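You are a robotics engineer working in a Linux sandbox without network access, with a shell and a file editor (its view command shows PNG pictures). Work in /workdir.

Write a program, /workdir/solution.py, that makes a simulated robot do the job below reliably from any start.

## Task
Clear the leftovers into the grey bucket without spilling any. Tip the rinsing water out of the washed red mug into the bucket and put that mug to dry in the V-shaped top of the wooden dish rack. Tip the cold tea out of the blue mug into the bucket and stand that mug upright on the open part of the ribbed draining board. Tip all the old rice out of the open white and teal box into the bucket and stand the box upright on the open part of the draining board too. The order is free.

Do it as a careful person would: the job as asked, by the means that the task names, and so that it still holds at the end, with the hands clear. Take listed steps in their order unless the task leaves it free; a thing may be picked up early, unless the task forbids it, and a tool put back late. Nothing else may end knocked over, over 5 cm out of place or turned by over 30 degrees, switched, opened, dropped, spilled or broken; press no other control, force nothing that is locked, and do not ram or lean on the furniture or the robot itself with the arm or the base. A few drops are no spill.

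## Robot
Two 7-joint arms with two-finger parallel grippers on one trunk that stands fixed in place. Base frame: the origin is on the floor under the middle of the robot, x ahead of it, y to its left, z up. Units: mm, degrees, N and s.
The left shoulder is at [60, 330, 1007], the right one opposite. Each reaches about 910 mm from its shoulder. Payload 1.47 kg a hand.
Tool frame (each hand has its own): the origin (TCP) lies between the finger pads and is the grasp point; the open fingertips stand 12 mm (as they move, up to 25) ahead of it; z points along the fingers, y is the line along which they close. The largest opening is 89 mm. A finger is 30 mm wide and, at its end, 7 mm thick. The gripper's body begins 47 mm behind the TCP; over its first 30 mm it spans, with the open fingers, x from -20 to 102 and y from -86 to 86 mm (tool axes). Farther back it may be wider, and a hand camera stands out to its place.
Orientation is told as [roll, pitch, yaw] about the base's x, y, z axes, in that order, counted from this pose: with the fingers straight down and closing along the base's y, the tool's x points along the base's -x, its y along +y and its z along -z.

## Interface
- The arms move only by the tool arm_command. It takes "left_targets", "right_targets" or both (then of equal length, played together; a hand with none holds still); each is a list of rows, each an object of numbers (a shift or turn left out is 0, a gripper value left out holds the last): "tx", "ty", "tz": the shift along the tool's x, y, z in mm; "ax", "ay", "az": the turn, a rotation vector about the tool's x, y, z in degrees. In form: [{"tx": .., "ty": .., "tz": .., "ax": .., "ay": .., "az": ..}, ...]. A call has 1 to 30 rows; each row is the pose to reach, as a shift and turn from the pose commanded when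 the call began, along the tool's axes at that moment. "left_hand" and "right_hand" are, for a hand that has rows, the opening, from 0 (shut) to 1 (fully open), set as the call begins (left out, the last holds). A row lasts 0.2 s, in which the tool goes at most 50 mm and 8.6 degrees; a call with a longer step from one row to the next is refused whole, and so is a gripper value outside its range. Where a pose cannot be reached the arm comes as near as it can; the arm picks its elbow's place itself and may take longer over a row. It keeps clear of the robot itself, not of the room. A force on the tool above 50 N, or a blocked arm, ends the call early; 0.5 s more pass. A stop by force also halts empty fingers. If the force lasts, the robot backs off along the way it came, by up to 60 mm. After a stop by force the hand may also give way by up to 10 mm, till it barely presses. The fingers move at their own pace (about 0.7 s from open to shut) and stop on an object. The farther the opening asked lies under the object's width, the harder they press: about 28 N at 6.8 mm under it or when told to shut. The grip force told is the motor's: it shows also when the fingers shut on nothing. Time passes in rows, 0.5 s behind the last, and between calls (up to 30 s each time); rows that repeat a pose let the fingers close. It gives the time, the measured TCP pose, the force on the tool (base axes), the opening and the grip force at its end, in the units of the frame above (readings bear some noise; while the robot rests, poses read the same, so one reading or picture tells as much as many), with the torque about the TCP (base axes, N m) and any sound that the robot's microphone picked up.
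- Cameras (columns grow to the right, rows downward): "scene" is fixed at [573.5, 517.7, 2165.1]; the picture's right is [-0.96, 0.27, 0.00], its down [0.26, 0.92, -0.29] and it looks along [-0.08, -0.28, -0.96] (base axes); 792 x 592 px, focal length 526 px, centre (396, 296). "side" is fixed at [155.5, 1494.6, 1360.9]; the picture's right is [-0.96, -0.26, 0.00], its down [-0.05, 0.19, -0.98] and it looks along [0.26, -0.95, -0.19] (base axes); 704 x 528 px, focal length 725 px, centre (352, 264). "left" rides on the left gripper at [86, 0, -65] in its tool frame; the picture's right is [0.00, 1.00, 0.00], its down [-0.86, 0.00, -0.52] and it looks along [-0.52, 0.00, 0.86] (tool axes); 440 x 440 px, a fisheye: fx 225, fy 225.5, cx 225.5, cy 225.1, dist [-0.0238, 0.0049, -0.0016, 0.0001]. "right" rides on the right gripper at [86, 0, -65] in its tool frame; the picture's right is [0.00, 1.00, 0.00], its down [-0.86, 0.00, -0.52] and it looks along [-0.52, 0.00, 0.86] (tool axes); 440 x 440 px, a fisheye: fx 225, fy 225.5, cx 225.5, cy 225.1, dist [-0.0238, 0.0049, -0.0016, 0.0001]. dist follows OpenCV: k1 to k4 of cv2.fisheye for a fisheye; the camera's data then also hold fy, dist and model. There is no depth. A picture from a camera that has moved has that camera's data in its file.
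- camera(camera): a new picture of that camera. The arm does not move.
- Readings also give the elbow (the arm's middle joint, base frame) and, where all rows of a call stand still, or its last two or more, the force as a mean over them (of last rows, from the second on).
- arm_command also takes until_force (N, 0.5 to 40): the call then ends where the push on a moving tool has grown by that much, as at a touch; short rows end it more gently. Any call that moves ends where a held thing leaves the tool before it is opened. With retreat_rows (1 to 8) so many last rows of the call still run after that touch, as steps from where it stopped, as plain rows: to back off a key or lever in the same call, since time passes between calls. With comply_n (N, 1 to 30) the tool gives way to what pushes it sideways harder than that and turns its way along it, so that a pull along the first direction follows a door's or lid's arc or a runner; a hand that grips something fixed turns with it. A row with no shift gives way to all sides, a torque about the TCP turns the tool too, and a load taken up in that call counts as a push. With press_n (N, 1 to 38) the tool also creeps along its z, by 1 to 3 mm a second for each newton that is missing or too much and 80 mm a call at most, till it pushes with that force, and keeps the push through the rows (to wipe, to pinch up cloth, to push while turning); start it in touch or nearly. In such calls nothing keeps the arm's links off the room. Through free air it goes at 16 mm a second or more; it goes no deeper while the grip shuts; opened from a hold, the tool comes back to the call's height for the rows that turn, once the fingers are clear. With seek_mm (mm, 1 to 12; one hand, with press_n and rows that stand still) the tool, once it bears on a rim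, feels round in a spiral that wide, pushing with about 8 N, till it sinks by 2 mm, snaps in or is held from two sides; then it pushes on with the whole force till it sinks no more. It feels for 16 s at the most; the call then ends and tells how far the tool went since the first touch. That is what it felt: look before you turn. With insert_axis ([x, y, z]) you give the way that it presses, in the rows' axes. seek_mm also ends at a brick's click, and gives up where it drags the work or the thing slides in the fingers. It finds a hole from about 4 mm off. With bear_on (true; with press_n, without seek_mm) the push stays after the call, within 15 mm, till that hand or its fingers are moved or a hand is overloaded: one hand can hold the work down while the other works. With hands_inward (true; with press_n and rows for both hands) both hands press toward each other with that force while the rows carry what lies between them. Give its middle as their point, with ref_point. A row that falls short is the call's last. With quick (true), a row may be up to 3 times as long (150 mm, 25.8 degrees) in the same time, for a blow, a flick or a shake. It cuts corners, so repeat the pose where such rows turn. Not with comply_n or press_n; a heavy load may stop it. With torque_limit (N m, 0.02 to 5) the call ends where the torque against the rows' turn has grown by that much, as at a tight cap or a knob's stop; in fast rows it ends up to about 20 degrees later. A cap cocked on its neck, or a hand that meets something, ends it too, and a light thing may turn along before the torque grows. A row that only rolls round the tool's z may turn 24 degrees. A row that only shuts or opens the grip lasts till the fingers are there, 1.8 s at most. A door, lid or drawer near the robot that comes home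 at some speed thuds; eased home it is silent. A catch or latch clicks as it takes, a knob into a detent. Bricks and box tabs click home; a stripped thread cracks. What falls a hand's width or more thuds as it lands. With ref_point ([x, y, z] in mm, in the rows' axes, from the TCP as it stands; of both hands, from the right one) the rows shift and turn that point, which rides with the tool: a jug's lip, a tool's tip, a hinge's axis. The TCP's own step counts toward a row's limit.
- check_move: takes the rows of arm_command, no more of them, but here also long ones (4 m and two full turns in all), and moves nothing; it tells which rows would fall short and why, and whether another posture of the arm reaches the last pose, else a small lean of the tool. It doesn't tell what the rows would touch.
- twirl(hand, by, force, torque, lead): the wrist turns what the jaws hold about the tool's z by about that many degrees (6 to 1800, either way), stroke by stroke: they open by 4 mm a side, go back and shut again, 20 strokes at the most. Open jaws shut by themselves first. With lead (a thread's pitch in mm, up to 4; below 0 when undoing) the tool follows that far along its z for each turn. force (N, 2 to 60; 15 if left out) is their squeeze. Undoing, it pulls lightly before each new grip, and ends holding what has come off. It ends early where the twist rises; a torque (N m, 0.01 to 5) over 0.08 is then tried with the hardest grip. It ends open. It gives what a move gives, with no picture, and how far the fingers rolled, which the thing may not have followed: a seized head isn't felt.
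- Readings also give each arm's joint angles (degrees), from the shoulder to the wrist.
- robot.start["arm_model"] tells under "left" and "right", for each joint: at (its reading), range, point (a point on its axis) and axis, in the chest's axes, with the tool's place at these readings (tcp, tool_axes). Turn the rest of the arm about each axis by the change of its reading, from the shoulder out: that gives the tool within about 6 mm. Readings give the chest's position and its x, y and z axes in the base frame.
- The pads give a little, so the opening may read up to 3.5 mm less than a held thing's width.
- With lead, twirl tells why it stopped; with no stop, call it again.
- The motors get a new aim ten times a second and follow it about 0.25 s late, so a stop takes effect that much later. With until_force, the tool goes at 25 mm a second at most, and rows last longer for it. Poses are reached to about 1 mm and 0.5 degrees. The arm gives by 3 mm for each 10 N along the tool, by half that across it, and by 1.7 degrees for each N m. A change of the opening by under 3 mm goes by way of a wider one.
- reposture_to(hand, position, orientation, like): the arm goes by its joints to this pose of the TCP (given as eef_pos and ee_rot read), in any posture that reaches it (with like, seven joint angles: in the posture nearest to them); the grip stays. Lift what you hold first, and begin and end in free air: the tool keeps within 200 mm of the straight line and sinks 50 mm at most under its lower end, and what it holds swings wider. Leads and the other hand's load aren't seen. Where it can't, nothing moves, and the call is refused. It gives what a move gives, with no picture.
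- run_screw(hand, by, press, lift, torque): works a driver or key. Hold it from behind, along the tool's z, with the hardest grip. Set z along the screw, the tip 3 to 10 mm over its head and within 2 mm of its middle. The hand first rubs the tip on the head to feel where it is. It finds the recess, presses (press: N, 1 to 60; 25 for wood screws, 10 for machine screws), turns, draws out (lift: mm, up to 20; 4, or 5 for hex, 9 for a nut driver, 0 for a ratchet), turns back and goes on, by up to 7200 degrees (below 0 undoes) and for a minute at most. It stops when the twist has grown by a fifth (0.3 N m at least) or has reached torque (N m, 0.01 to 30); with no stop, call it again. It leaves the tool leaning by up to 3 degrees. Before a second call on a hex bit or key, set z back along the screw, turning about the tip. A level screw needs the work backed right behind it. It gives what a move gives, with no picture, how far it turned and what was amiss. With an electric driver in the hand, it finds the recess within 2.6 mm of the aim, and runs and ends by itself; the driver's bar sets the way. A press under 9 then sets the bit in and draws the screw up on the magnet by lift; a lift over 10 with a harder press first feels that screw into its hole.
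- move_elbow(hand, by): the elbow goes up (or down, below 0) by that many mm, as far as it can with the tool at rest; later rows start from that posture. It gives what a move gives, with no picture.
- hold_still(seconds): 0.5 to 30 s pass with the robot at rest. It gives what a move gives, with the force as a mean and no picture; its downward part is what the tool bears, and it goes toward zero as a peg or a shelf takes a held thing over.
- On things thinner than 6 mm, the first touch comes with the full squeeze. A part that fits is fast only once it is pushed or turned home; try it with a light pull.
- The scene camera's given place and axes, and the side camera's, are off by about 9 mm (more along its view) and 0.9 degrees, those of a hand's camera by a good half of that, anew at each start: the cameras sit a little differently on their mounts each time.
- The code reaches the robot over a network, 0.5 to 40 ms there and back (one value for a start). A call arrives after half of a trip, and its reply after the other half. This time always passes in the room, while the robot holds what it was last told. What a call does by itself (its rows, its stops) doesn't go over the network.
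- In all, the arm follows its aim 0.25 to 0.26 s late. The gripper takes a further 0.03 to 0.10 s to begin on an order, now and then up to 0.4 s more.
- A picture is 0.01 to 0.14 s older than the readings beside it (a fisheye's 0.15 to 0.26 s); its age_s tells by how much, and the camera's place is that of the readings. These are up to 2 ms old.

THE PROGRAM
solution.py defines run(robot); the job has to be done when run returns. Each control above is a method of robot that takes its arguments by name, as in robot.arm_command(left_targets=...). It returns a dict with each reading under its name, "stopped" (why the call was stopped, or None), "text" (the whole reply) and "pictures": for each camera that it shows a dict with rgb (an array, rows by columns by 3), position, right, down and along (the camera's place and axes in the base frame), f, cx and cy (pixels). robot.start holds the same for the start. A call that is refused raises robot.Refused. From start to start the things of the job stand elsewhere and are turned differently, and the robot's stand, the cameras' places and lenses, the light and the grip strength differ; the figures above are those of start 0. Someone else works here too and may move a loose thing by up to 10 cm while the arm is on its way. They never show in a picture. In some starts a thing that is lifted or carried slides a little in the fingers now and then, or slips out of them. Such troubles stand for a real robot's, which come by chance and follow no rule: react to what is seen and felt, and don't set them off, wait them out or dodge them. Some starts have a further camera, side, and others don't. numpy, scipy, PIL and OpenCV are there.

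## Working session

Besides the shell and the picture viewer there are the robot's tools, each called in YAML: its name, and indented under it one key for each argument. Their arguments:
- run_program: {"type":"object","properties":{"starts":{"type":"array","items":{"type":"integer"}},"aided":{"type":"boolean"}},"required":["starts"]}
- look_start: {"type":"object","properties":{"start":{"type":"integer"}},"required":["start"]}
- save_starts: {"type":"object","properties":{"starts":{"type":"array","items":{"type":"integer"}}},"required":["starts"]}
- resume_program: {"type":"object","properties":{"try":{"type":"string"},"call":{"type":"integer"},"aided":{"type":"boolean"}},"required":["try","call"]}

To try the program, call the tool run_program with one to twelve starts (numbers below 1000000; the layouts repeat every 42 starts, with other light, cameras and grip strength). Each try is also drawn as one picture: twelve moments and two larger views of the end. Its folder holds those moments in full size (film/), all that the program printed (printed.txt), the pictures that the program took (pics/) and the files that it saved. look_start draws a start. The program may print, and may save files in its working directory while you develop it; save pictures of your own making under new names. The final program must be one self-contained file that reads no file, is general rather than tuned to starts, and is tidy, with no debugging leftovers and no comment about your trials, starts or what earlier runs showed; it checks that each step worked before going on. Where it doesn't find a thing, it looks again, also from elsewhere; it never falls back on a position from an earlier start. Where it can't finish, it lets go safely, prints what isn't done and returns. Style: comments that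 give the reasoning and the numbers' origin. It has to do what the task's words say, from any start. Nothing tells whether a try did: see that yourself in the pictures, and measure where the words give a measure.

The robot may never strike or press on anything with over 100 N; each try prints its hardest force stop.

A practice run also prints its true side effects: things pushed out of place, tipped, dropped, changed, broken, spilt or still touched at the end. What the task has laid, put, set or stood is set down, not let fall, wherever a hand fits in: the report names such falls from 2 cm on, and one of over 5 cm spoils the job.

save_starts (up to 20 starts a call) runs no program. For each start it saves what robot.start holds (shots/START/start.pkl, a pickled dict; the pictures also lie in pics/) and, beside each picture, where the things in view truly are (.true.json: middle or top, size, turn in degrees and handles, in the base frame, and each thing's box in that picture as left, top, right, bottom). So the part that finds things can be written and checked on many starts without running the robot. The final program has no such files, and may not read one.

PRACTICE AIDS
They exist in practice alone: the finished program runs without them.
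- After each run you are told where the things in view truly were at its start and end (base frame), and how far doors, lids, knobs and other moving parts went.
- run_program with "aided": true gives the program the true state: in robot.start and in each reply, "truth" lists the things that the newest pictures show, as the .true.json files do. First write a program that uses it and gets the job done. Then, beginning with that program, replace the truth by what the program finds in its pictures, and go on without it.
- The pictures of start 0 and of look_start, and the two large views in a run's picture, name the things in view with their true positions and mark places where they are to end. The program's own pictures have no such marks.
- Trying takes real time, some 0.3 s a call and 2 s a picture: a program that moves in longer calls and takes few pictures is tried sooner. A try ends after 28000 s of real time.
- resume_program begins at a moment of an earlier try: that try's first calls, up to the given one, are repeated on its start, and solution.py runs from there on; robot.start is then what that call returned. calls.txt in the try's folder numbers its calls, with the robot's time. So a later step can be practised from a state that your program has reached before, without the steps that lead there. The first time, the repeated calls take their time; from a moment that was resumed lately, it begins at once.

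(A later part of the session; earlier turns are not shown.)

```bash
cd /workdir; cat src/a_head.py src/b_plan.py
```

```text
import copy
from dataclasses import dataclass

import cv2
import numpy as np
from scipy.optimize import least_squares
from scipy.spatial.transform import Rotation

# Sizes of the things and of the kitchen (mm), measured in calibrated pictures.
COUNTER_Z = 904.0
MUG_RADIUS, MUG_HEIGHT = 39.0, 95.0
HANDLE_REACH, HANDLE_HEIGHT = 77.0, 55.0
BOX_LENGTH, BOX_WIDTH, BOX_HEIGHT = 115.0, 48.0, 170.0
BUCKET_RADIUS, BUCKET_RIM_Z = 133.0, 1002.0
RACK_LENGTH, RACK_V_Z = 412.0, 1056.0
NEAR_SLOPE, FAR_SLOPE = 35.0, 45.0
BOARD_MIDDLE, BOARD_HALF = np.array([243.0, -575.0]), np.array([125.0, 100.0])


def sind(a):
    return np.sin(np.radians(a))


def cosd(a):
    return np.cos(np.radians(a))


def wrap(a):
    return (a + 180.0) % 360.0 - 180.0


def level(angle):
    """Level unit vectors with these headings."""
    angle = np.asarray(angle, float)
    return np.stack([cosd(angle), sind(angle), np.zeros_like(angle)], -1)


def turn(axis, angle):
    """Rotation matrices about one unit axis, for any array of angles in degrees."""
    k = np.cross(np.eye(3), axis)
    angle = np.asarray(angle, float)[..., None, None]
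    return np.eye(3) + sind(angle) * k + (1 - cosd(angle)) * (k @ k)


X, Y, Z = np.eye(3)


def tool_axes(pose):
    """A pose is [x, y, z, heading, lean, roll]. The fingers lean from straight down toward
    the heading; at roll 0 they close level, with the camera on top. So whatever is held
    stays upright while only the place and the heading change."""
    return turn(Z, pose[..., 3]) @ turn(Y, -pose[..., 4]) @ turn(X, 180.0) @ turn(Z, pose[..., 5])


def rotate(axes, points):
    return (axes @ points[..., None])[..., 0]


def ring(radius, z, count):
    return radius * level(np.arange(count) * 360.0 / count) + z * Z


def mesh(*values):
    """Every combination of the values, one to a row."""
    return np.stack(np.meshgrid(*values, indexing="ij"), -1).reshape(-1, len(values)).astype(float)


@dataclass
class Place:
    """Where something stands: the middle of its foot and its heading."""
    x: float
    y: float
    yaw: float = 0.0
    z: float = COUNTER_Z

    @property
    def point(self):
        return np.array([self.x, self.y, self.z])

    def outward(self, points):
        return np.asarray(points, float) @ turn(Z, self.yaw).T + self.point

    def inward(self, points):
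        return (points - self.point) @ turn(Z, self.yaw)


# --------------------------------------------------------------------------------------
# The arm and the room as shapes
# --------------------------------------------------------------------------------------

# Balls that cover the links in the outline of the side pictures: link, place from the
# shoulder with all joints at zero, radius.
LINK_BALLS = np.array([
    (0, 0, 0, -180, 55), (0, 0, 0, -90, 55), (0, 0, 0, 0, 52), (1, 0, 70, 0, 50),
    (1, 0, 65, 70, 50), (1, 0, 15, 140, 50), (2, 0, 0, 210, 48), (2, 50, -62, 285, 50),
    (2, 52, 0, 293, 48), (3, 50, 62, 295, 48), (3, -20, 55, 360, 46), (3, -25, 0, 375, 48),
    (3, -25, 0, 440, 44), (4, -25, 0, 500, 42), (4, -25, 45, 565, 38), (4, -25, 60, 636, 42),
    (5, -25, 0, 636, 40), (5, -25, -45, 636, 38), (5, -101, 0, 640, 44), (5, -101, 0, 700, 44)],
    float)
# The same for the open hand in the tool frame: body, box on its back, camera and stalk,
# knuckles, and last the fingers.
HAND_BALLS = np.array(
    [(0, 0, -145, 44), (0, 18, -110, 40), (0, -18, -110, 40), (0, 28, -72, 28),
     (0, -28, -72, 28), (-42, 0, -97, 26), (86, 0, -65, 18), (58, 0, -90, 12)]
    + [(x, side * y, z, r) for x, y, z, r in
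       ((0, 75, -68, 13), (0, 64, -48, 15), (0, 52, -25, 15), (8, 51, 2, 10), (-8, 51, 2, 10))
       for side in (1, -1)], float)
FINGER_BALLS = 6

MUG_POINTS = np.vstack([ring(MUG_RADIUS, z, 8) for z in (0, MUG_HEIGHT / 2, MUG_HEIGHT)]
                       + [[(62, 0, 82), (HANDLE_REACH, 0, HANDLE_HEIGHT), (62, 0, 28)]])
BOX_POINTS = mesh([-0.5, 0, 0.5], [-0.5, 0.5], np.linspace(0, 1, 5)) * (BOX_LENGTH, BOX_WIDTH, BOX_HEIGHT)


@dataclass
class Thing:
    name: str
    hand: str
    is_mug: bool
    to_rack: bool = False
    place: Place = None
    emptied: bool = False
    done: bool = False

    @property
    def height(self):
        return MUG_HEIGHT if self.is_mug else BOX_HEIGHT

    @property
    def width(self):
        return 2 * MUG_RADIUS if self.is_mug else BOX_WIDTH

    @property
    def points(self):
        return MUG_POINTS if self.is_mug else BOX_POINTS


def block_distance(p, low, high):
    out = np.maximum(np.asarray(low, float) - p, p - np.asarray(high, float))
    return np.linalg.norm(np.maximum(out, 0), axis=-1) + np.minimum(out.max(-1), 0)


def corner_distance(a, b):
    return np.hypot(np.maximum(a, 0), np.maximum(b, 0)) + np.minimum(np.maximum(a, b), 0)


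def post_distance(p, x, y, radius, top):
    return corner_distance(np.hypot(p[..., 0] - x, p[..., 1] - y) - radius, p[..., 2] - top)


def rod_distance(p, a, b):
    a, along = np.asarray(a, float), np.subtract(b, a)
    share = np.clip((p - a) @ along / (along @ along), 0, 1)
    return np.linalg.norm(p - a - share[..., None] * along, axis=-1)


class Room:
    """What has been found so far, and how far any point is from it."""

    def __init__(self, things):
        self.things = things
        self.sink = self.bucket = self.rack = None

    def counter_distance(self, points):
        """The worktop is L-shaped; the sink's rim stands 9 mm above it."""
        p = self.sink.inward(points)
        return corner_distance(np.minimum(-55 - p[..., 0], 255 - p[..., 1]), p[..., 2] - 9)

    def rack_distance(self, points):
        """Seen along its V the rack is five boards: two wings, two legs and the cup shelf."""
        p = self.rack.inward(points)
        boards = (((0, 138), (132, 235)), ((0, 138), (-138, 277)), ((0, 135), (128, 5)),
                  ((0, 135), (-130, 5)), ((95, 35), (183, 73)))
        across = np.min([rod_distance(p[..., 1:], a, b) for a, b in boards], 0) - 12
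        return corner_distance(across, np.abs(p[..., 0]) - RACK_LENGTH / 2)

    def thing_distance(self, thing, points):
        p = thing.place.inward(points)
        if not thing.is_mug:
            return block_distance(p, (-BOX_LENGTH / 2, -BOX_WIDTH / 2, 0),
                                  (BOX_LENGTH / 2, BOX_WIDTH / 2, BOX_HEIGHT))
        return np.minimum(post_distance(p, 0, 0, MUG_RADIUS, MUG_HEIGHT),
                          block_distance(p, (0, -7, 20), (HANDLE_REACH, 7, 88)))

    def distance(self, points, skip=()):
        """To all but the worktop and what is named in skip."""
        p = self.sink.inward(points)
        found = [
            548 - p[..., 0], p[..., 1] + 1045,                          # the two walls
            block_distance(p, (440, -330, 400), (560, 900, 1000)),      # utensils on the wall
            post_distance(p, 425, -485, 24, 305),                       # tap: column,
            rod_distance(p, (428, -480, 70), (429, -395, 115)) - 32,    # lever
            rod_distance(p, (420, -480, 270), (402, -365, 262)) - 36,   # and spout
            post_distance(p, 440, 80, 78, 260),                         # crock of utensils
            block_distance(p, (345, 150, 0), (560, 900, 270)),          # bottles at the back
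            block_distance(p, (245, 270, 0), (560, 900, 172)),          # soap and dishes
            post_distance(points, -140, 0, 45, 1500),                   # the robot's own mast
            block_distance(points, (-170, -110, 1430), (20, 110, 1600)),  # and head
            post_distance(points, self.bucket.x, self.bucket.y, BUCKET_RADIUS + 14, BUCKET_RIM_Z)]
        if "rack" not in skip:
            found.append(self.rack_distance(points))
        found += [self.thing_distance(thing, points) for thing in self.things
                  if thing.place is not None and thing.name not in skip]
        return np.min(found, 0)


class Arm:
    """Kinematics from robot.start["arm_model"], for many postures (in degrees) at once."""

    def __init__(self, start, hand):
        model = start["arm_model"][hand]
        chest, axes = np.array(start["chest position"]), np.array(start["chest axes"])
        self.low, self.high = np.array(model["range"], float).T
        self.pivots = np.array(model["point"]) @ axes + chest
        self.axes = np.array(model["axis"]) @ axes
        self.axes /= np.linalg.norm(self.axes, axis=1, keepdims=True)
        self.tcp = np.array(model["tcp"]) @ axes + chest
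        self.tool = (np.array(model["tool_axes"]) @ axes).T
        # Keep the model as it is with all joints at zero, where the balls are given.
        tcp, tool, pivots, axes, _ = self.forward(-np.array([model["at"]]))
        self.tcp, self.tool, self.pivots, self.axes = tcp[0], tool[0], pivots[0], axes[0]
        self.shoulder = self.pivots[0]

    def forward(self, q):
        frame, shift = np.tile(np.eye(3), (len(q), 1, 1)), np.zeros((len(q), 3))
        pivots, axes, frames = [], [], []
        for pivot, axis, angle in zip(self.pivots, self.axes, q.T):
            pivots.append(frame @ pivot + shift)
            axes.append(frame @ axis)
            frame = frame @ turn(axis, angle)
            shift = pivots[-1] - frame @ pivot
            frames.append((frame, shift))
        return (frame @ self.tcp + shift, frame @ self.tool,
                np.stack(pivots, 1), np.stack(axes, 1), frames)

    def solve(self, q, pose, rounds):
        """Least joint motion toward the poses, which is how the arm itself follows rows.
        Gives the postures, the miss in mm and how far each is from being singular."""
        goal = tool_axes(pose)
        for count in range(rounds + 1):
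            tcp, tool, pivots, axes, _ = self.forward(q)
            twist = Rotation.from_matrix(goal @ tool.transpose(0, 2, 1)).as_rotvec()
            # A radian counts as much as 300 mm, the length of a link.
            error = np.hstack([(pose[:, :3] - tcp) / 300, twist])
            size = np.linalg.norm(error, axis=1, keepdims=True)
            jacobian = np.concatenate([np.cross(axes, tcp[:, None] - pivots) / 300, axes], 2)
            gram = jacobian.transpose(0, 2, 1) @ jacobian
            if count == rounds:
                return q, size[:, 0] * 300, np.sqrt(np.abs(np.linalg.eigvalsh(gram)[:, 0]))
            error = error / np.maximum(size / 0.5, 1)
            step = jacobian @ np.linalg.solve(gram + 4e-4 * np.eye(6), error[..., None])
            q = np.clip(q + np.degrees(step[..., 0]), self.low, self.high)

    def balls(self, q):
        """Centres and radii of the balls of the links and of the hand, and the tool's pose."""
        tcp, tool, _, _, frames = self.forward(q)
        links = np.stack([frames[int(b[0])][0] @ (self.shoulder + b[1:4]) + frames[int(b[0])][1]
                          for b in LINK_BALLS], 1)
        hand = HAND_BALLS[:, :3] @ tool.transpose(0, 2, 1) + tcp[:, None]
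        return np.concatenate([links, hand], 1), np.r_[LINK_BALLS[:, 4], HAND_BALLS[:, 3]], tcp, tool


# --------------------------------------------------------------------------------------
# Planning: many candidate motions are played through at once, and the roomiest is taken
# --------------------------------------------------------------------------------------

STANDOFF = 95.0       # the last look is taken this far back along the fingers
LEAST_GAP = 8.0       # mm that every ball keeps from the room; 40 and more count as ample
BEAM = 500            # candidates kept from one step of a plan to the next


class Plans:
    """Candidate motions. Each has its waypoints, the first and the latest posture, its
    worst margin so far (0 to 1), a cost, and a hold: lean and roll of the hand, how far the
    TCP is short of the thing's axis, its height over the thing's foot, and the thing's
    heading counted from the hand's."""

    def __init__(self, q, pose, hold):
        self.first, self.q, self.path, self.hold = q, q, pose[:, None], hold
        self.margin, self.cost = np.ones(len(q)), np.zeros(len(q))
        self.label = np.arange(len(q))

    def __len__(self):
        return len(self.q)

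    def __getitem__(self, index):
        part = copy.copy(self)
        part.__dict__ = {key: value[index].copy() for key, value in self.__dict__.items()}
        return part

    @property
    def pose(self):
        return self.path[:, -1].copy()

    @property
    def merit(self):
        return self.margin - self.cost

    def best(self, count=1, each=None):
        """The best candidates; with each, at most so many of one label, to stay varied."""
        order = np.argsort(-self.merit, kind="stable")
        if each and len(order):
            labels = self.label[order]
            rank = np.tril(labels[:, None] == labels).sum(1)
            order = order[rank <= each]
        return self[order[:count]]

    def branch(self, options):
        """Every candidate with every option; the options come back column by column."""
        return (self[np.repeat(np.arange(len(self)), len(options))],
                np.tile(options, (len(self), 1)).T)


def holding_pose(foot, heading, hold):
    """Pose of the hand when the held thing stands upright on foot."""
    point = foot - level(heading) * hold[:, 2:3] + Z * hold[:, 3:4]
    return np.column_stack([point, heading, hold[:, 0], hold[:, 1]])


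def in_hand(points, hold):
    """A held thing's points in the tool frame."""
    pose = holding_pose(np.zeros(3), np.zeros(len(hold)), hold)
    return (points @ turn(Z, hold[:, 4]).transpose(0, 2, 1) - pose[:, None, :3]) @ tool_axes(pose)


def backed_off(pose, distance):
    pose = pose.copy()
    pose[..., :3] -= distance * tool_axes(pose)[..., 2]
    return pose


def raised(pose, distance):
    pose = pose.copy()
    pose[..., 2] += distance
    return pose


def leg_turn(start, end):
    """An upper bound of the angle through which the tool turns on a leg."""
    heading, lean, roll = np.moveaxis(end[..., 3:] - start[..., 3:], -1, 0)
    return np.hypot(np.abs(heading) + np.abs(roll), lean)


class Planner:
    """Plans for one arm, while the other one stands still."""

    def __init__(self, arm, room, other_balls):
        self.arm, self.room, self.other = arm, room, other_balls

    def gaps(self, q, load=None, skip=(), low=False):
        """Least distance of arm, hand and load (points in the tool frame) from the room and
        the robot. With low, the load and the fingers may touch what they are set on."""
        centres, radii, tcp, tool = self.arm.balls(q)
        free = len(radii) - (FINGER_BALLS if low else 0)
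        if load is not None:
            centres = np.concatenate([centres, load @ tool.transpose(0, 2, 1) + tcp[:, None]], 1)
            radii = np.r_[radii, np.full(load.shape[1], 3.0)]
        if not low:
            free = len(radii)
        gap = (self.room.distance(centres[:, 4:], skip) - radii[4:]).min(1)
        gap = np.minimum(gap, (self.room.counter_distance(centres[:, 4:free]) - radii[4:free]).min(1))
        if "rack" in skip:
            gap = np.minimum(gap, (self.room.rack_distance(centres[:, 4:free]) - radii[4:free]).min(1)
                             + LEAST_GAP)

        def between(a, ra, b, rb):
            square = ((a * a).sum(-1)[..., None] + (b * b).sum(-1)[..., None, :]
                      - 2 * a @ np.swapaxes(b, -1, -2))
            return (np.sqrt(np.abs(square)) - ra[:, None] - rb).min((1, 2))
        # The robot keeps clear of itself by leaving the path, so it gets a wider berth.
        own = between(centres[:, 14:], radii[14:], centres[:, :7], radii[:7])
        folded = between(centres[:, 21:], radii[21:], centres[:, 7:14], radii[7:14])
        other = between(centres[:, 4:], radii[4:], *self.other)
        return np.minimum(gap, np.minimum(np.minimum(own, folded), other - 20) - 15)

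    def rate(self, plans, pose, rounds, load=None, skip=(), low=False):
        """Moves every candidate to its pose and tells which of them are still sound."""
        q, miss, freedom = self.arm.solve(plans.q, pose, rounds)
        limit = np.minimum(q - self.arm.low, self.arm.high - q).min(1)
        gap = self.gaps(q, load, skip, low)
        # Near a joint's stop or a singular posture the arm swings its elbow unforeseeably.
        margin = np.min([(gap - LEAST_GAP) / 32, (limit - 4) / 20, (freedom - 0.07) / 0.12], 0)
        plans.q, plans.margin = q, np.minimum(plans.margin, margin)
        return (margin > 0) & (miss < 3)

    def advance(self, plans, to, thing=None, skip=(), low=False):
        """Adds a straight leg to the candidates and drops those that cannot go it."""
        if not len(plans):
            return plans
        plans = plans[:]
        load = None if thing is None else in_hand(thing.points, plans.hold)
        skip = (*skip, thing.name) if thing else skip
        plans.path = np.concatenate([plans.path, to[:, None]], 1)
        start = plans.path[:, -2]
        steps = np.ceil(np.maximum(np.linalg.norm(to[:, :3] - start[:, :3], axis=1) / 35,
                                   leg_turn(start, to) / 14)).clip(1)
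        alive = np.ones(len(plans), bool)
        for step in range(1, int(steps.max()) + 1):
            on = np.flatnonzero(alive & (steps >= step))
            if not len(on):
                break
            part = plans[on]
            pose = start[on] + (to[on] - start[on]) * (step / steps[on, None])
            alive[on] = self.rate(part, pose, 2, None if load is None else load[on], skip, low)
            plans.cost[on] += np.abs(part.q - plans.q[on]).max(1) / 2500
            plans.q[on], plans.margin[on] = part.q, part.margin
        return plans[alive]

    def postures(self, pose, hold, skip=()):
        """Candidates that begin at these poses, with the elbow up and to either side."""
        seeds = mesh([-55, -25, 0, 25, 55], [-120, 0, 120])
        index = np.repeat(np.arange(len(pose)), len(seeds))
        swivel, wrist = np.tile(seeds, (len(pose), 1)).T
        pose = pose[index]
        reach = pose[:, :3] - 250 * tool_axes(pose)[..., 2] - self.arm.shoulder
        bearing = np.degrees(np.arctan2(reach[:, 1], reach[:, 0]))
        ones, sense = np.ones(len(pose)), self.arm.axes[0, 2]
        q = np.column_stack([sense * (bearing + swivel), 5 * ones, -sense * swivel, 95 * ones,
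                             0 * ones, 75 - pose[:, 4], wrist])
        q, miss, _ = self.arm.solve(q, pose, 14)
        plans = Plans(q, pose, hold[index])
        plans.label = index
        plans = plans[miss < 3]
        # Seeds that have led to one posture count once.
        _, unique = np.unique(np.column_stack([plans.label, np.round(plans.q[:, [0, 4, 6]] / 20)]),
                              axis=0, return_index=True)
        plans = plans[unique]
        if len(plans):
            plans = plans[self.rate(plans, plans.pose, 1, skip=skip)]
            plans.first = plans.q
        return plans

    def route(self, start, goal):
        """Postures that lead the empty hand from start to goal, or None. Two via postures are
        improved by trial, trading the way's length against coming within 50 mm of anything."""
        rng = np.random.default_rng(0)
        best = np.linspace(start, goal, 4)
        share = np.linspace(0, 1, 11)[1:, None]
        for spread in (0, 30, 25, 18, 10, 6):
            ways = np.tile(best, (100 if spread else 1, 1, 1))
            ways[1:, 1:3] += spread * rng.normal(size=(len(ways) - 1, 2, 7))
            ways[:, 1:3] = np.clip(ways[:, 1:3], self.arm.low + 10, self.arm.high - 10)
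            ways[:, 1:3, 3] = np.clip(ways[:, 1:3, 3], 45, 160)
            legs = np.diff(ways, axis=1)
            gap = self.gaps((ways[:, :3, None] + share * legs[:, :, None]).reshape(-1, 7)).reshape(-1, 3, 10)
            length = np.linalg.norm(legs * (1, 1, 1, 1, 0.6, 0.6, 0.4), axis=2)
            cost = (length * (1 + (np.maximum(50 - gap, 0) ** 2).mean(2) / 80)).sum(1)
            cost += 100 * np.maximum(LEAST_GAP - gap.min((1, 2)), 0)
            best, least = ways[cost.argmin()], gap[cost.argmin()].min()
            if spread == 0 and least > min(35, self.gaps(best[[0, 3]]).min() - 2) and least > LEAST_GAP:
                return best[3:]
        return best[1:] if least > min(LEAST_GAP, self.gaps(best[:1])[0]) - 1 else None

    def pick(self, thing, feet, headings, holds, costs):
        """From the standoff along the fingers to the thing, and straight up with it."""
        grasp = holding_pose(feet, headings, holds)
        plans = self.postures(backed_off(grasp, STANDOFF), holds, (thing.name,))
        plans.cost = costs[plans.label]
        plans = self.advance(plans, grasp[plans.label], skip=(thing.name,))
        return plans.best(4 * BEAM, each=4)

    def carry_height(self, thing):
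        """The foot of a carried thing passes over the bucket's rim and the mugs."""
        return BUCKET_RIM_Z + 40 - COUNTER_Z

    def pour(self, thing, plans):
        """Upright to the bucket, then a roll of the hand while it comes nearly level. The
        hand stays above the mouth and the lip is on its far side, so nothing runs over it."""
        if not len(plans):
            return plans
        plans = self.advance(plans, raised(plans.pose, self.carry_height(thing)), thing, low=True)
        plans = plans.best(BEAM, each=2)
        bucket = self.room.bucket.point
        outward = np.degrees(np.arctan2(*(bucket - self.arm.shoulder)[1::-1]))
        plans, (veer,) = plans.branch(mesh([-50, -25, 0, 25, 50]))
        heading = plans.pose[:, 3] + wrap(outward + veer - plans.pose[:, 3])
        foot = bucket + Z * self.carry_height(thing) - level(heading) * 15
        plans = self.advance(plans, holding_pose(foot, heading, plans.hold), thing).best(BEAM, each=3)
        plans, (side, lean) = plans.branch(mesh([-1, 1], [72, 84]))
        tilt = 118.0 if thing.is_mug else 148.0
        grip = plans.hold[:, 0]
        lean = np.maximum(lean, tilt + 1 - grip)
        roll = np.degrees(np.arccos(np.clip(
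            (cosd(tilt) - cosd(grip) * cosd(lean)) / (sind(grip) * sind(lean)), -1, 1)))
        start = plans.pose
        end = start.copy()
        end[:, 4], end[:, 5] = lean, start[:, 5] + side * roll
        plans.ends = np.stack([start, end], 1)
        for share in (1 / 3, 2 / 3, 1):
            if not len(plans):
                break
            pose = plans.ends[:, 0] + share * (plans.ends[:, 1] - plans.ends[:, 0])
            plans = self.advance(plans, self.over_bucket(thing, pose, plans.hold), thing)
        return plans.best(BEAM // 2, each=2)

    def over_bucket(self, thing, pose, hold):
        """Shifts poses so that the mouth is over the bucket's middle, a little to the side
        that the stream leaves, and nothing is nearer than 35 mm to the height of the rim."""
        axes = tool_axes(pose).transpose(0, 2, 1)
        foot, mouth = np.moveaxis(in_hand(np.array([0 * Z, thing.height * Z]), hold) @ axes, 1, 0)
        lowest = np.minimum((in_hand(thing.points, hold) @ axes)[..., 2].min(1),
                            ((HAND_BALLS[:, :3] @ axes)[..., 2] - HAND_BALLS[:, 3]).min(1))
        pose = pose.copy()
        pose[:, :3] = self.room.bucket.point - mouth - 30 * (mouth - foot) / thing.height
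        pose[:, 2] = BUCKET_RIM_Z + 35 - lowest
        return pose

    def right(self, thing, plans):
        """Back upright the way it was tipped."""
        for back in (2, 4, 6):
            if len(plans):
                plans = self.advance(plans, plans.path[:, -back], thing)
        return plans

    def stand(self, thing, plans, feet, headings, costs):
        """Over the foot, down, and back along the fingers."""
        plans = plans[:]
        plans.cost = plans.cost + costs
        down = holding_pose(feet, headings, plans.hold)
        plans.down = down
        above = down.copy()
        above[:, 2] = plans.pose[:, 2]
        plans = self.advance(plans, above, thing)
        plans = self.advance(plans, plans.down, thing, low=True)
        return self.advance(plans, backed_off(plans.pose, STANDOFF), skip=(thing.name,))

    def board_spots(self, thing, last):
        """Feet and headings with the whole thing on the open part of the draining board,
        and their costs: the first thing goes to the back, to leave the front free."""
        spots = mesh(np.arange(-75, 76, 25), np.arange(-50, 51, 25), [0], np.arange(-180, 180, 15))
        spots[:, :2] += BOARD_MIDDLE
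        outline = thing.points[thing.points[:, 2] == 0]
        corners = spots[:, None, :3] + outline @ turn(Z, spots[:, 3]).transpose(0, 2, 1)
        inside = (BOARD_HALF - np.abs(corners[..., :2] - BOARD_MIDDLE)).min((1, 2))
        feet, yaws = self.room.sink.outward(spots[:, :3]), spots[:, 3] + self.room.sink.yaw
        body = feet[:, None] + thing.points @ turn(Z, yaws).transpose(0, 2, 1)
        gap = self.room.distance(body, (thing.name,)).min(1)
        back = (spots[:, 0] - BOARD_MIDDLE[0]) / 75
        costs = (np.maximum(25 - inside, 0) / 60 + np.maximum(45 - gap, 0) / 60
                 + (0 if last else 0.35 * (1 - back)))
        keep = (inside > 8) & (gap > 15)
        return feet[keep], yaws[keep], costs[keep]

    def to_board(self, thing, plans, last):
        feet, yaws, costs = self.board_spots(thing, last)
        if not len(plans) or not len(feet):
            return plans[:0]
        plans, (spot,) = plans.best(40, each=1).branch(mesh(np.arange(len(feet))))
        spot = spot.astype(int)
        heading = plans.pose[:, 3] + wrap(yaws[spot] - plans.hold[:, 4] - plans.pose[:, 3])
        reach = feet[spot] - self.arm.shoulder
        veer = np.abs(wrap(heading - np.degrees(np.arctan2(reach[:, 1], reach[:, 0]))))
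        # Hands that point away from the shoulder reach best; try a spread of those.
        rank = costs[spot] + veer / 150 - plans.merit + 0.3 * np.random.default_rng(0).random(len(spot))
        keep = np.argsort(rank)[:BEAM]
        return self.stand(thing, plans[keep], feet[spot[keep]], heading[keep], costs[spot[keep]])

    def to_rack(self, thing, plans):
        """The mug is laid along the V, handle up and mouth toward the robot. Its axis then
        lies a mug's radius from both slopes."""
        if not len(plans):
            return plans
        rack, half = self.room.rack, (180 - NEAR_SLOPE - FAR_SLOPE) / 2
        rise, skew = MUG_RADIUS / sind(half), (FAR_SLOPE - NEAR_SLOPE) / 2
        plans, (along, front) = plans.best(60, each=2).branch(mesh([-105, -75, -45, -15], [0, 90]))
        lean, roll, short, height, _ = plans.hold.T
        now = plans.pose
        seat = np.column_stack([along - (height - MUG_HEIGHT / 2), np.full(len(plans), rise * sind(skew)),
                                RACK_V_Z - COUNTER_Z + rise * cosd(skew) + short])
        plans.down = np.column_stack([
            rack.outward(seat), now[:, 3] + wrap(rack.yaw - now[:, 3]), 90 - lean,
            now[:, 5] + wrap(roll + 180 - now[:, 5])])
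        plans.cost = plans.cost + np.maximum(-75 - along, 0) / 300
        plans.front = front
        # Up over the bucket first, as the near wing is higher than the bucket.
        up = now.copy()
        up[:, :2] += (plans.down[:, :2] - now[:, :2]) * 0.3 - level(rack.yaw)[:2] * front[:, None]
        up[:, 2] = plans.down[:, 2] + 125
        up[:, 4] = (now[:, 4] + plans.down[:, 4]) / 2
        plans = self.advance(plans, up, thing)
        plans = self.advance(plans, raised(plans.down, 125), thing)
        plans = self.advance(plans, plans.down, thing, ("rack",), low=True)
        return self.advance(plans, backed_off(plans.pose, STANDOFF), None, ("rack", thing.name), low=True)

    def put_away(self, thing, plans):
        if thing.to_rack:
            return self.to_rack(thing, plans)
        last = all(other.done or other.to_rack or other is thing for other in self.room.things)
        return self.to_board(thing, self.right(thing, plans), last)

    def pouring_holds(self, thing):
        """Holds that leave the mouth free, and their costs. The gripper's body begins 47 mm
        behind the TCP, which limits how deep a mug can be taken at each lean."""
        if not thing.is_mug:
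            lean, roll, twist = mesh([66, 78], [0, 180], [0, 180]).T
            return (np.column_stack([lean, roll, np.full_like(lean, 30), BOX_HEIGHT - 30 - (lean - 66), twist]),
                    (78 - lean) / 100 + roll / 600)
        twists = [150, 165, 180, 195, 210]
        if not thing.to_rack:
            twists += [135, 225, -45, -30, -15, 0, 15, 30, 45]
        lean, roll, twist = mesh([48], [0, 180], twists).T
        return (np.column_stack([lean, roll, np.full_like(lean, 4), np.full_like(lean, MUG_HEIGHT - 21), twist]),
                np.abs(wrap(2 * twist)) / 600 + roll / 900)

    def whole_job(self, thing, feet, headings, holds, costs):
        plans = self.pick(thing, feet, headings, holds, costs)
        return self.put_away(thing, self.pour(thing, plans))

    def direct(self, thing):
        holds, costs = self.pouring_holds(thing)
        feet = np.tile(thing.place.point, (len(holds), 1))
        return self.whole_job(thing, feet, wrap(thing.place.yaw - holds[:, 4]), holds, costs)
```

```bash
cd /workdir; cat src/d_act.py exp3.py truth.py devlog.py build.py
```

```text
# --------------------------------------------------------------------------------------
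# Driving an arm
# --------------------------------------------------------------------------------------

FINGERS_DOWN = np.diag([-1.0, 1.0, -1.0])     # the pose from which readings count their angles
FULL_OPENING = 89.0


class Stopped(Exception):
    """A move ended before its last row."""


class Hand:
    """One arm with its gripper and camera. Both hands share the latest readings."""

    def __init__(self, robot, side, readings):
        self.robot, self.side, self.readings = robot, side, readings
        self.arm = Arm(robot.start, side)
        self.mount = np.zeros(6)

    def read(self, name):
        return np.array(self.readings[f"{self.side}_{name}"], float)

    @property
    def q(self):
        return self.read("joint angles")

    @property
    def tcp(self):
        return self.read("eef_pos")

    @property
    def axes(self):
        return Rotation.from_euler("xyz", self.read("ee_rot"), degrees=True).as_matrix() @ FINGERS_DOWN

    def call(self, control, **arguments):
        reply = getattr(self.robot, control)(**arguments)
        self.readings.update(reply)
        return reply["stopped"]

    def rows(self, poses, opening=None, **options):
        """Plays the poses, one to a row. They are counted from the measured pose, so the
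        arm's sag does not add up from call to call."""
        tcp, axes = self.tcp, self.axes
        shifts = (poses[:, :3] - tcp) @ axes
        turns = Rotation.from_matrix(axes.T @ tool_axes(poses)).as_rotvec(degrees=True)
        options[f"{self.side}_targets"] = [dict(zip(("tx", "ty", "tz", "ax", "ay", "az"), row.tolist()))
                                           for row in np.hstack([shifts, turns])]
        if opening is not None:
            options[f"{self.side}_hand"] = float(np.clip(opening / FULL_OPENING, 0, 1))
        return self.call("arm_command", **options)

    def follow(self, path, speed=180.0, rate=32.0):
        """Goes along the waypoints, easing in and out of every leg so that nothing slops.
        speed (mm/s) and rate (degrees/s) are the peaks, 1.5 times the means."""
        for start, end in zip(path[:-1], path[1:]):
            seconds = 1.5 * max(np.linalg.norm(end[:3] - start[:3]) / speed, leg_turn(start, end) / rate)
            parts = int(seconds // 5.4) + 1
            t = np.linspace(0, 1, int(seconds / parts / 0.2) + 3)[1:]
            for part in range(parts):
                share = (part + np.r_[t * t * (3 - 2 * t), 1]) / parts
                why = self.rows(start + share[:30, None] * (end - start))
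                if why:
                    raise Stopped(why)

    def hop(self, goal):
        """Goes to a posture along the straight line in joint space, in stages so short that
        the arm has no other way to take."""
        start = self.q
        stages = int(np.abs((goal - start) * (1, 1, 1, 1, 0.7, 0.7, 0.35)).max() // 35) + 1
        for share in np.arange(1, stages + 1) / stages:
            q = start + share * (goal - start)
            tcp, tool = self.arm.forward(q[None])[:2]
            angles = Rotation.from_matrix(tool[0] @ FINGERS_DOWN).as_euler("xyz", degrees=True)
            why = self.call("reposture_to", hand=self.side, position=tcp[0].tolist(),
                            orientation=angles.tolist(), like=q.tolist())
            if why:
                raise Stopped(why)

    def grip(self, opening, rows=5):
        self.call("arm_command", **{f"{self.side}_targets": [{}] * rows,
                                    f"{self.side}_hand": float(np.clip(opening / FULL_OPENING, 0, 1))})
        return float(self.read("grip_width"))

    def weight(self, seconds=2.0):
        self.call("hold_still", seconds=seconds)
        return -self.read("force")[2]

import sys; sys.path.insert(0,'/workdir')
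from devlog import Logged
from truth import parse, room_of
np.set_printoptions(precision=1,suppress=True,linewidth=200)
def run(robot):
    robot=Logged(robot)
    try: go(robot)
    finally: robot.save()
def go(robot):
    D=parse(robot.start['truth']); room=room_of(D); rd=dict(robot.start)
    H={h:Hand(robot,h,rd) for h in ('left','right')}
    def st(h,tag): print(tag,len(robot.log)-1,'t',rd['time_s'],h.tcp,h.q,'F',h.read('force'),'T',rd[h.side+'_torque'],'w',h.read('grip_width'),h.read('grip_force'))
    PARK={'left':np.array([-35,-35,0,110,0,125,0.]),'right':np.array([10,-45,0,120,0,120,0.])}
    for h in H.values():
        q=h.q.copy(); q[6]=0; h.hop(q); h.hop(PARK[h.side]); st(h,'park')
    for t in room.things:
        h=H[t.hand]; o=H['left' if t.hand=='right' else 'right']
        c,r,_,_=o.arm.balls(o.q[None]); P=Planner(h.arm,room,(c[0],r))
        p=P.direct(t)
        if not len(p): print('no plan',t.name); continue
        p=p.best(); path=p.path[0]; print(t.name,p.hold,p.margin,'\n',path)
        for q in P.route(h.q,p.first[0]): h.hop(q)
        pass; st(h,'pre'); print(p.first[0])
        print('w0',h.weight(8)); robot.camera(camera=t.hand)
        h.follow(path[:2],60); st(h,'at'); robot.camera(camera=t.hand)
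        h.grip(0); st(h,'shut')
        h.follow(path[1:3],100); st(h,'up'); robot.camera(camera=t.hand)
        print('w1',h.weight(8),rd[h.side+'_torque'])
        h.follow(path[2:4],150); st(h,'over')
        for k in range(3,6):
            for a,b in ((0,.5),(.5,1)):
                seg=np.array([path[k]+a*(path[k+1]-path[k]),path[k]+b*(path[k+1]-path[k])])
                h.follow(seg,100,15)
                up=in_hand(np.array([0*Z,Z]),p.hold)[0]; up=h.axes@(up[1]-up[0])
                print('tilt %.0f'%np.degrees(np.arccos(up[2])),'w',h.weight(8),rd[h.side+'_torque'],h.read('grip_width'))
                if b==1 or k>3: robot.camera(camera=t.hand)
        robot.camera(camera='side')
        h.follow(path[6:-2]); st(h,'above'); print(p.q[0]); robot.camera(camera=t.hand)
        near=raised(path[-2],20); h.follow(np.array([path[-3],near]),100); st(h,'near')
        why=h.rows(np.array([raised(near,-1.5*i) for i in range(1,22)]),until_force=3.0); st(h,'touch'); print('planned',path[-2],why)
        robot.camera(camera=t.hand); robot.camera(camera='side')
        print('w',h.weight(2))
        now=path[-2].copy(); now[:3]=h.tcp
        if t.to_rack:
            h.follow(np.array([now,raised(now,3)])); now=raised(now,3); h.grip(t.width+6)
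        else: h.grip(89)
        st(h,'open'); h.follow(np.array([now,backed_off(now,STANDOFF),raised(backed_off(now,STANDOFF),100)]),80); st(h,'out'); h.grip(89); robot.camera(camera=t.hand)
        t.done=True; t.place=None
        if not t.to_rack:
            d=p.down[0]; f=d[:3]+level(d[3])*p.hold[0,2]; t.place=Place(f[0],f[1],d[3]+p.hold[0,4]); print(t.place)
        for q in P.route(h.q,PARK[h.side]): h.hop(q)
import pickle,json,glob,numpy as np
from core import *
def things_of(s):
    seen={}
    for f in glob.glob(f'/workdir/shots/{s}/pics/*.true.json'):
        for t in json.load(open(f))['things']: seen[(t['name'],tuple(t.get('centre',t.get('top'))))]=t
    return list(seen.values())
def parse(T):
    D={}
    for t in T:
        n=t['name']
        if n=='mug':
            c=np.array(t['centre'])-19*level(t['yaw']); D['red mug' if c[1]<100 else 'blue mug']=Place(c[0],c[1],t['yaw'],t['foot_top_z'][0])
        if n=='fragrant rice box': D['rice box']=Place(*t['centre'][:2],t['yaw'])
        if n=='bucket': D['bucket']=Place(*t['centre'][:2])
        if n=='dish rack' and 'top' in t: D['rack']=Place(*t['top'][:2],t['yaw']+90-1.7)
        if n=='draining board': D['sink']=Place(t['top'][0]-243,t['top'][1]+575)
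        if n=='tap spout': D['sink']=Place(t['centre'][0]-714+302,t['centre'][1]+10+410)
    return D
def room_of(D):
    things=[Thing('red mug','right',True,True),Thing('rice box','left',False),Thing('blue mug','left',True)]
    room=Room(things); room.sink,room.bucket,room.rack=D['sink'],D['bucket'],D['rack']
    for t in things: t.place=D[t.name]
    return room
def load(s):
    st=pickle.load(open(f'/workdir/shots/{s}/start.pkl','rb')); return st,room_of(parse(things_of(s)))
import pickle
class Logged:
    def __init__(s,robot): s._r=robot; s.start=robot.start; s.Refused=robot.Refused; s.log=[('start',None,robot.start)]
    def __getattr__(s,n):
        def f(**k):
            try: o=getattr(s._r,n)(**k)
            except s._r.Refused as e: print('REFUSED',n,e); raise
            s.log.append((n,k,o))
            if o.get('stopped'): print('  [stopped]',len(s.log)-1,n,o['stopped'])
            if 'sound' in o.get('text','').lower() or 'heard' in o.get('text','').lower(): print('  [sound]',len(s.log)-1,[l for l in o['text'].split('\n') if 'sound' in l.lower() or 'heard' in l.lower()])
            return o
        return f
    def save(s): pickle.dump(s.log,open('log.pkl','wb'))
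import sys,glob
parts=[open(f).read() for f in sorted(glob.glob('/workdir/src/[a-d]_*.py'))]
src=''.join(parts)
open('/workdir/core.py','w').write(src)
if len(sys.argv)>1:
    open('/workdir/solution.py','w').write(src+('' if sys.argv[1]=='final' else open(sys.argv[1]).read()))
```

```bash
cd /workdir; ls runs/007_start19 runs/007_start19/film runs/007_start19/pics; cat runs/007_start19/printed.txt | cut -c1-260; tail -15 runs/007_start19/calls.txt | cut -c1-250; cat vis.py draw.py mont.py
```

```text
runs/007_start19:
calls.txt
film
film.png
log.pkl
pics
printed.txt
solution.py

runs/007_start19/film:
00_0s.png
01_12s.png
02_22s.png
03_40s.png
04_51s.png
05_67s.png
06_79s.png
07_102s.png
08_114s.png
09_133s.png
10_140s.png
11_149s.png

runs/007_start19/pics:
000_left.json
000_left.png
000_right.json
000_right.png
000_scene.json
000_scene.png
000_side.json
000_side.png
020_right.json
020_right.png
022_right.json
022_right.png
026_right.json
026_right.png
037_right.json
037_right.png
041_right.json
041_right.png
045_right.json
045_right.png
049_right.json
049_right.png
053_right.json
053_right.png
054_side.json
054_side.png
058_right.json
058_right.png
062_right.json
062_right.png
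063_side.json
063_side.png
park 5 t 8.0 [ 201.1  429.1 1183. ] [-33.9 -35.   -0.7 110.   -0.1 125.1   0.5] F [-0.1 -0.7  0. ] T [-0.02, 0.0, -0.01] w 88.6 0.1
park 10 t 16.5 [ 207.8 -304.2 1156.5] [ 10.3 -45.1  -0.2 120.1  -0.1 119.9   0.2] F [-1.  -0.3  0.3] T [0.0, 0.0, -0.01] w 88.9 0.1
red mug [[ 48.   0.   4.  74. 180.]] [0.1] 
 [[ 556.5  -76.1 1041.6   -3.    48.     0. ]
 [ 627.   -79.8  978.    -3.    48.     0. ]
 [ 627.   -79.8 1116.    -3.    48.     0. ]
 [ 579.1  184.8 1116.    19.1   48.     0. ]
 [ 618.6  167.8 1119.1   19.1   60.   -45.6]
 [ 638.6  162.5 1100.3   19.1   72.   -91.2]
 [ 638.3  176.  1110.6   19.1   84.  -136.9]
 [ 536.7    4.5 1235.7   19.1   63.  -136.9]
 [ 599.7 -404.4 1235.7   -1.7   42.  -180. ]
 [ 599.7 -404.4 1110.7   -1.7   42.  -180. ]
 [ 536.1 -402.6 1181.3   -1.7   42.  -180. ]]
pre 14 t 26.0 [ 556.5  -76.6 1041.2] [ 28.3  -6.3   3.6 126.9 -57.2  29.8  78.7] F [-0.5  0.3  0.4] T [-0.02, -0.03, -0.01] w 88.9 0.0
[ 30.   -6.2   2.2 126.8 -57.8  30.2  79.4]
w0 0.4
at 17 t 37.8 [627.6 -79.3 978.3] [ 25.1   9.8   1.  117.5 -70.1  23.   89. ] F [0.9 0.  0. ] T [-0.01, 0.0, 0.04] w 88.9 0.0
shut 19 t 39.6 [627.4 -79.4 978.5] [ 25.1   9.7   1.  117.5 -70.1  22.9  88.9] F [0.8 1.5 0.3] T [-0.03, -0.02, -0.02] w 77.0 24.0
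up 20 t 42.7 [ 627.4  -79.9 1115.5] [ 24.1   1.1   4.7 109.1 -43.7  34.7  60.7] F [-0.7 -0.4 -3.1] T [-0.01, -0.02, 0.03] w 77.0 24.3
w1 3.7 [0.03, 0.02, 0.03]
over 23 t 54.9 [ 579.3  184.7 1115.2] [ 37.9  23.8  14.9  80.5 -45.1  41.2  55.7] F [ 0.9  0.1 -4.4] T [-0.04, -0.01, -0.01] w 77.0 23.4
tilt 19 w 3.0 [0.0, 0.02, 0.03] 77.0
tilt 39 w 4.1 [0.08, 0.05, 0.0] 77.0
tilt 58 w 3.5 [0.06, 0.07, -0.01] 77.0
tilt 79 w 3.5 [0.09, 0.13, 0.03] 77.0
tilt 99 w 3.2 [0.05, 0.08, 0.04] 77.0
tilt 118 w 2.5 [0.04, 0.1, -0.02] 77.0
above 43 t 133.4 [ 600.9 -403.7 1237.1] [  55.7  -25.6  -50.4  105.   -27.6   50.3 -167.8] F [ 0.1  0.3 -3.3] T [0.01, 0.12, -0.03] w 77.0 23.8
[  43.3  -38.8  -39.6  124.5  -35.7   46.9 -161.7]
near 45 t 135.9 [ 599.4 -404.4 1130.2] [  53.1  -27.3  -54.1  122.4  -34.    34.6 -163.4] F [ 0.3 -0.2 -2.6] T [0.02, 0.15, 0.02] w 77.0 23.9
  [stopped] 46 arm_command stopped in row 20 (right hand): the force on the tool changed by as much as was asked; the commanded pose now lies on the row's line, as far along as the tool got
touch 46 t 140.4 [ 600.3 -404.1 1104.8] [  52.9  -26.2  -55.8  125.7  -34.9   30.2 -162.6] F [-0.4  1.2 -3. ] T [-0.02, 0.11, 0.03] w 77.0 23.9
planned [ 599.7 -404.4 1110.7   -1.7   42.  -180. ] stopped in row 20 (right hand): the force on the tool changed by as much as was asked; the commanded pose now lies on the row's line, as far along as the tool got
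w 2.3
open 51 t 145.8 [ 599.7 -405.5 1107.8] [  52.3  -26.2  -55.2  125.7  -35.2   30.3 -161.9] F [-0.4  0.   1.8] T [-0.01, -0.02, -0.04] w 83.8 0.1
  [stopped] 52 arm_command stopped in row 9 (right hand): the arm was blocked (forearm on something outside); the commanded pose is now the measured one
Traceback (most recent call last):
  File "solution.py", line 708, in run
    try: go(robot)
         ~~^^^^^^^
  File "solution.py", line 748, in go
    st(h,'open'); h.follow(np.array([now,backed_off(now,STANDOFF),raised(backed_off(now,STANDOFF),100)]),80); st(h,'out'); h.grip(89); robot.camera(camera=t.hand)
                  ~~~~~~~~^^^^^^^^^^^^^^^^^^^^^^^^^^^^^^^^^^^^^^^^^^^^^^^^^^^^^^^^^^^^^^^^^^^^^^^^^^^^^^^^^^
  File "solution.py", line 677, in follow
    raise Stopped(why)
<run_path>.Stopped: stopped in row 9 (right hand): the arm was blocked (forearm on something outside); the commanded pose is now the measured one
38 117.4 s arm_command
39 125.9 s hold_still
40 125.9 s camera
41 125.9 s camera
42 128.8 s arm_command
43 133.4 s arm_command
44 133.4 s camera
45 135.9 s arm_command
46 140.4 s arm_command
47 140.4 s camera
48 140.4 s camera
49 143.0 s hold_still
50 144.1 s arm_command
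51 145.8 s arm_command
52 149.2 s arm_command
import numpy as np, cv2, pickle
from scipy.spatial.transform import Rotation as Rot
from scipy.optimize import least_squares
class View:
    def __init__(s,pic,mount=None):
        s.rgb=pic['rgb']; s.p0=np.array(pic['position'],float)
        M=np.array([pic['right'],pic['down'],pic['along']],float).T
        u,_,vt=np.linalg.svd(M); s.R0=u@vt
        s.f=np.array([pic['f'],pic.get('fy',pic['f'])]); s.c=np.array([pic['cx'],pic['cy']]); s.k=pic.get('dist') if pic.get('model')=='fisheye' else None
        s.set(np.zeros(6) if mount is None else mount)
    def set(s,m):
        s.p=s.p0+s.R0@m[:3]; s.R=s.R0@Rot.from_rotvec(np.radians(m[3:])).as_matrix()
    def proj(s,P):
        c=(np.asarray(P,float)-s.p)@s.R
        if s.k is None: return c[...,:2]/np.maximum(c[...,2:],1e-3)*s.f+s.c
        r=np.maximum(np.hypot(c[...,0],c[...,1]),1e-9); t=np.arctan2(r,c[...,2]); t2=t*t; k=s.k
        d=t*(1+t2*(k[0]+t2*(k[1]+t2*(k[2]+t2*k[3]))))
        return c[...,:2]*(d/r)[...,None]*s.f+s.c
    def local(s,uv):
        n=(np.asarray(uv,float)-s.c)/s.f
        if s.k is None:
            d=np.concatenate([n,np.ones_like(n[...,:1])],-1); return d/np.linalg.norm(d,axis=-1,keepdims=True)
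        d=np.maximum(np.hypot(n[...,0],n[...,1]),1e-9); t=d.copy(); k=s.k
        for _ in range(6):
            t2=t*t; t=d/(1+t2*(k[0]+t2*(k[1]+t2*(k[2]+t2*k[3]))))
        return np.concatenate([n*(np.sin(t)/d)[...,None],np.cos(t)[...,None]],-1)
    def rays(s,uv): return s.local(uv)@s.R.T
    def onz(s,uv,z):
        d=s.rays(uv); return s.p+d*((z-s.p[2])/d[...,2])[...,None]
    def ortho(s,x0,x1,y0,y1,z,res=1.0,img=None):
        X,Y=np.meshgrid(np.arange(x1,x0,-res),np.arange(y1,y0,-res),indexing='ij')
        uv=s.proj(np.stack([X,Y,np.full_like(X,z,dtype=float)],-1)).astype(np.float32)
        return cv2.remap(s.rgb if img is None else img,uv[...,0],uv[...,1],cv2.INTER_CUBIC)
def pics(run,cam):
    log=pickle.load(open(f'/workdir/runs/{run}/log.pkl','rb'))
    return [o['pictures'][cam] for t,k,o in log if cam in o.get('pictures',{})]
def tri(views,uvs):
    A=np.zeros((3,3)); b=np.zeros(3)
    for v,uv in zip(views,uvs):
        d=v.rays(np.array(uv,float)); M=np.eye(3)-np.outer(d,d); A+=M; b+=M@v.p
    return np.linalg.solve(A,b)
def feats(v,sift):
    """SIFT in a virtual pinhole that looks straight down"""
    f=300.; n=760
    g=(np.arange(n)-n/2)/f
    look=v.R[:,2].copy(); look=0.35*look+0.65*np.array([0,0,-1.]); look/=np.linalg.norm(look)
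    r=np.cross(look,[1,0,0.]); r/=np.linalg.norm(r); d=np.cross(look,r)
    D=look+g[None,:,None]*r+g[:,None,None]*d
    uv=v.proj(v.p+D*100).astype(np.float32)
    m=np.zeros(v.rgb.shape[:2],np.uint8); cv2.circle(m,(225,225),228,255,-1); m[:4]=0;m[:,:4]=0;m[:,-4:]=0
    m[345:]=0; m[245:,:180]=0; m[245:,290:]=0
    im=cv2.remap(cv2.cvtColor(v.rgb,cv2.COLOR_RGB2GRAY),uv[...,0],uv[...,1],cv2.INTER_CUBIC)
    mk=cv2.remap(m,uv[...,0],uv[...,1],cv2.INTER_NEAREST)
    kp=sift.detect(im,mk)
    seen=set(); K=[]
    for k in kp:
        if k.pt not in seen: seen.add(k.pt); k.angle=0; K.append(k)
    K,des=sift.compute(im,K)
    pt=np.array([k.pt for k in K]); DD=look+((pt[:,0]-n/2)/f)[:,None]*r+((pt[:,1]-n/2)/f)[:,None]*d
    DD/=np.linalg.norm(DD,axis=1)[:,None]
    return DD@v.R,des
def calib(views,verbose=True):
    sift=cv2.SIFT_create(contrastThreshold=0.012,enable_precise_upscale=True)
    F=[feats(v,sift) for v in views]; bf=cv2.BFMatcher(); I=[];J=[];A=[];B=[]
    for i in range(len(views)):
        for j in range(i):
            if np.linalg.norm(views[i].p-views[j].p)<30: continue
            for a,b in bf.knnMatch(F[i][1],F[j][1],k=2):
                if a.distance<0.75*b.distance: I.append(i);J.append(j);A.append(F[i][0][a.queryIdx]);B.append(F[j][0][a.trainIdx])
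    I,J,A,B=map(np.array,(I,J,A,B)); R0=np.array([v.R0 for v in views]); p0=np.array([v.p0 for v in views])
    def res(m):
        R=R0@Rot.from_rotvec(np.radians(m[3:])).as_matrix(); p=p0+R0@m[:3]
        a=np.einsum('nij,nj->ni',R[I],A); b=np.einsum('nij,nj->ni',R[J],B); t=p[J]-p[I]
        na=np.cross(t,a); nb=np.cross(t,b)
        return 225*np.sum(na*b,1)/np.sqrt((na**2).sum(1)+(nb**2).sum(1))
    m=np.zeros(6); sig=np.array([5,5,5,.5,.5,.5])
    for sc in (6,2,0.7,0.3):
        for _ in range(4):
            w=1/(1+(res(m)/sc)**2)
            r=least_squares(lambda m:np.r_[w*res(m)/0.3,m/sig],m); m=r.x
    e=res(m); sd=np.sqrt(np.diag(np.linalg.inv(r.jac.T@r.jac)))
    if verbose: print('matches',len(e),'inl',(abs(e)<0.7).sum(),'med',np.median(abs(e)).round(2),'m',m.round(2),'sd',sd.round(2))
    return m
from vis import *
from mont import mont
def big(v,k=2): return cv2.resize(cv2.cvtColor(v.rgb,cv2.COLOR_RGB2BGR),None,fx=k,fy=k,interpolation=cv2.INTER_CUBIC)
def line(im,v,P,col=(0,255,0),k=2,n=12):
    P=np.asarray(P,float)
    Q=np.concatenate([np.linspace(a,b,n) for a,b in zip(P[:-1],P[1:])])
    uv=(v.proj(Q)+0.5)*k-0.5
    cv2.polylines(im,[np.round(uv*16).astype(np.int32)],False,col,1,cv2.LINE_AA,4)
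def circ(c,r,n=48):
    a=np.linspace(0,2*np.pi,n); return np.array(c)+r*np.c_[np.cos(a),np.sin(a),0*a]
def grid(im,x1,y1,res,step=50):
    h,w=im.shape[:2]
    for x in range(int(x1//step*step),int(x1-h*res),-step):
        r=int((x1-x)/res); cv2.line(im,(0,r),(w,r),(0,255,255),1) if x%100==0 else cv2.line(im,(0,r),(20,r),(0,255,255),1); cv2.putText(im,str(x),(2,r-2),0,0.4,(0,0,255),1)
    for y in range(int(y1//step*step),int(y1-w*res),-step):
        c=int((y1-y)/res); cv2.line(im,(c,0),(c,h),(0,255,255),1) if y%100==0 else cv2.line(im,(c,0),(c,20),(0,255,255),1); cv2.putText(im,str(y),(c+2,12),0,0.4,(0,0,255),1)
import sys, cv2, numpy as np
def mont(files, out, cols, scale=1.0, labels=None):
    ims=[]
    for i,f in enumerate(files):
        im=cv2.imread(f) if isinstance(f,str) else f
        if scale!=1: im=cv2.resize(im,None,fx=scale,fy=scale,interpolation=cv2.INTER_AREA if scale<1 else cv2.INTER_CUBIC)
        im=im.copy()
        if labels: cv2.putText(im,str(labels[i]),(5,20),cv2.FONT_HERSHEY_SIMPLEX,0.6,(0,255,255),2)
        ims.append(im)
    h=max(i.shape[0] for i in ims); w=max(i.shape[1] for i in ims)
    rows=(len(ims)+cols-1)//cols
    M=np.zeros((rows*h,cols*w,3),np.uint8)
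    for k,im in enumerate(ims):
        r,c=divmod(k,cols); M[r*h:r*h+im.shape[0],c*w:c*w+im.shape[1]]=im
    cv2.imwrite(out,M)
if __name__=='__main__':
    mont(sys.argv[4:],sys.argv[1],int(sys.argv[2]),float(sys.argv[3]),[f.split('/')[-1][:-4] for f in sys.argv[4:]])
```

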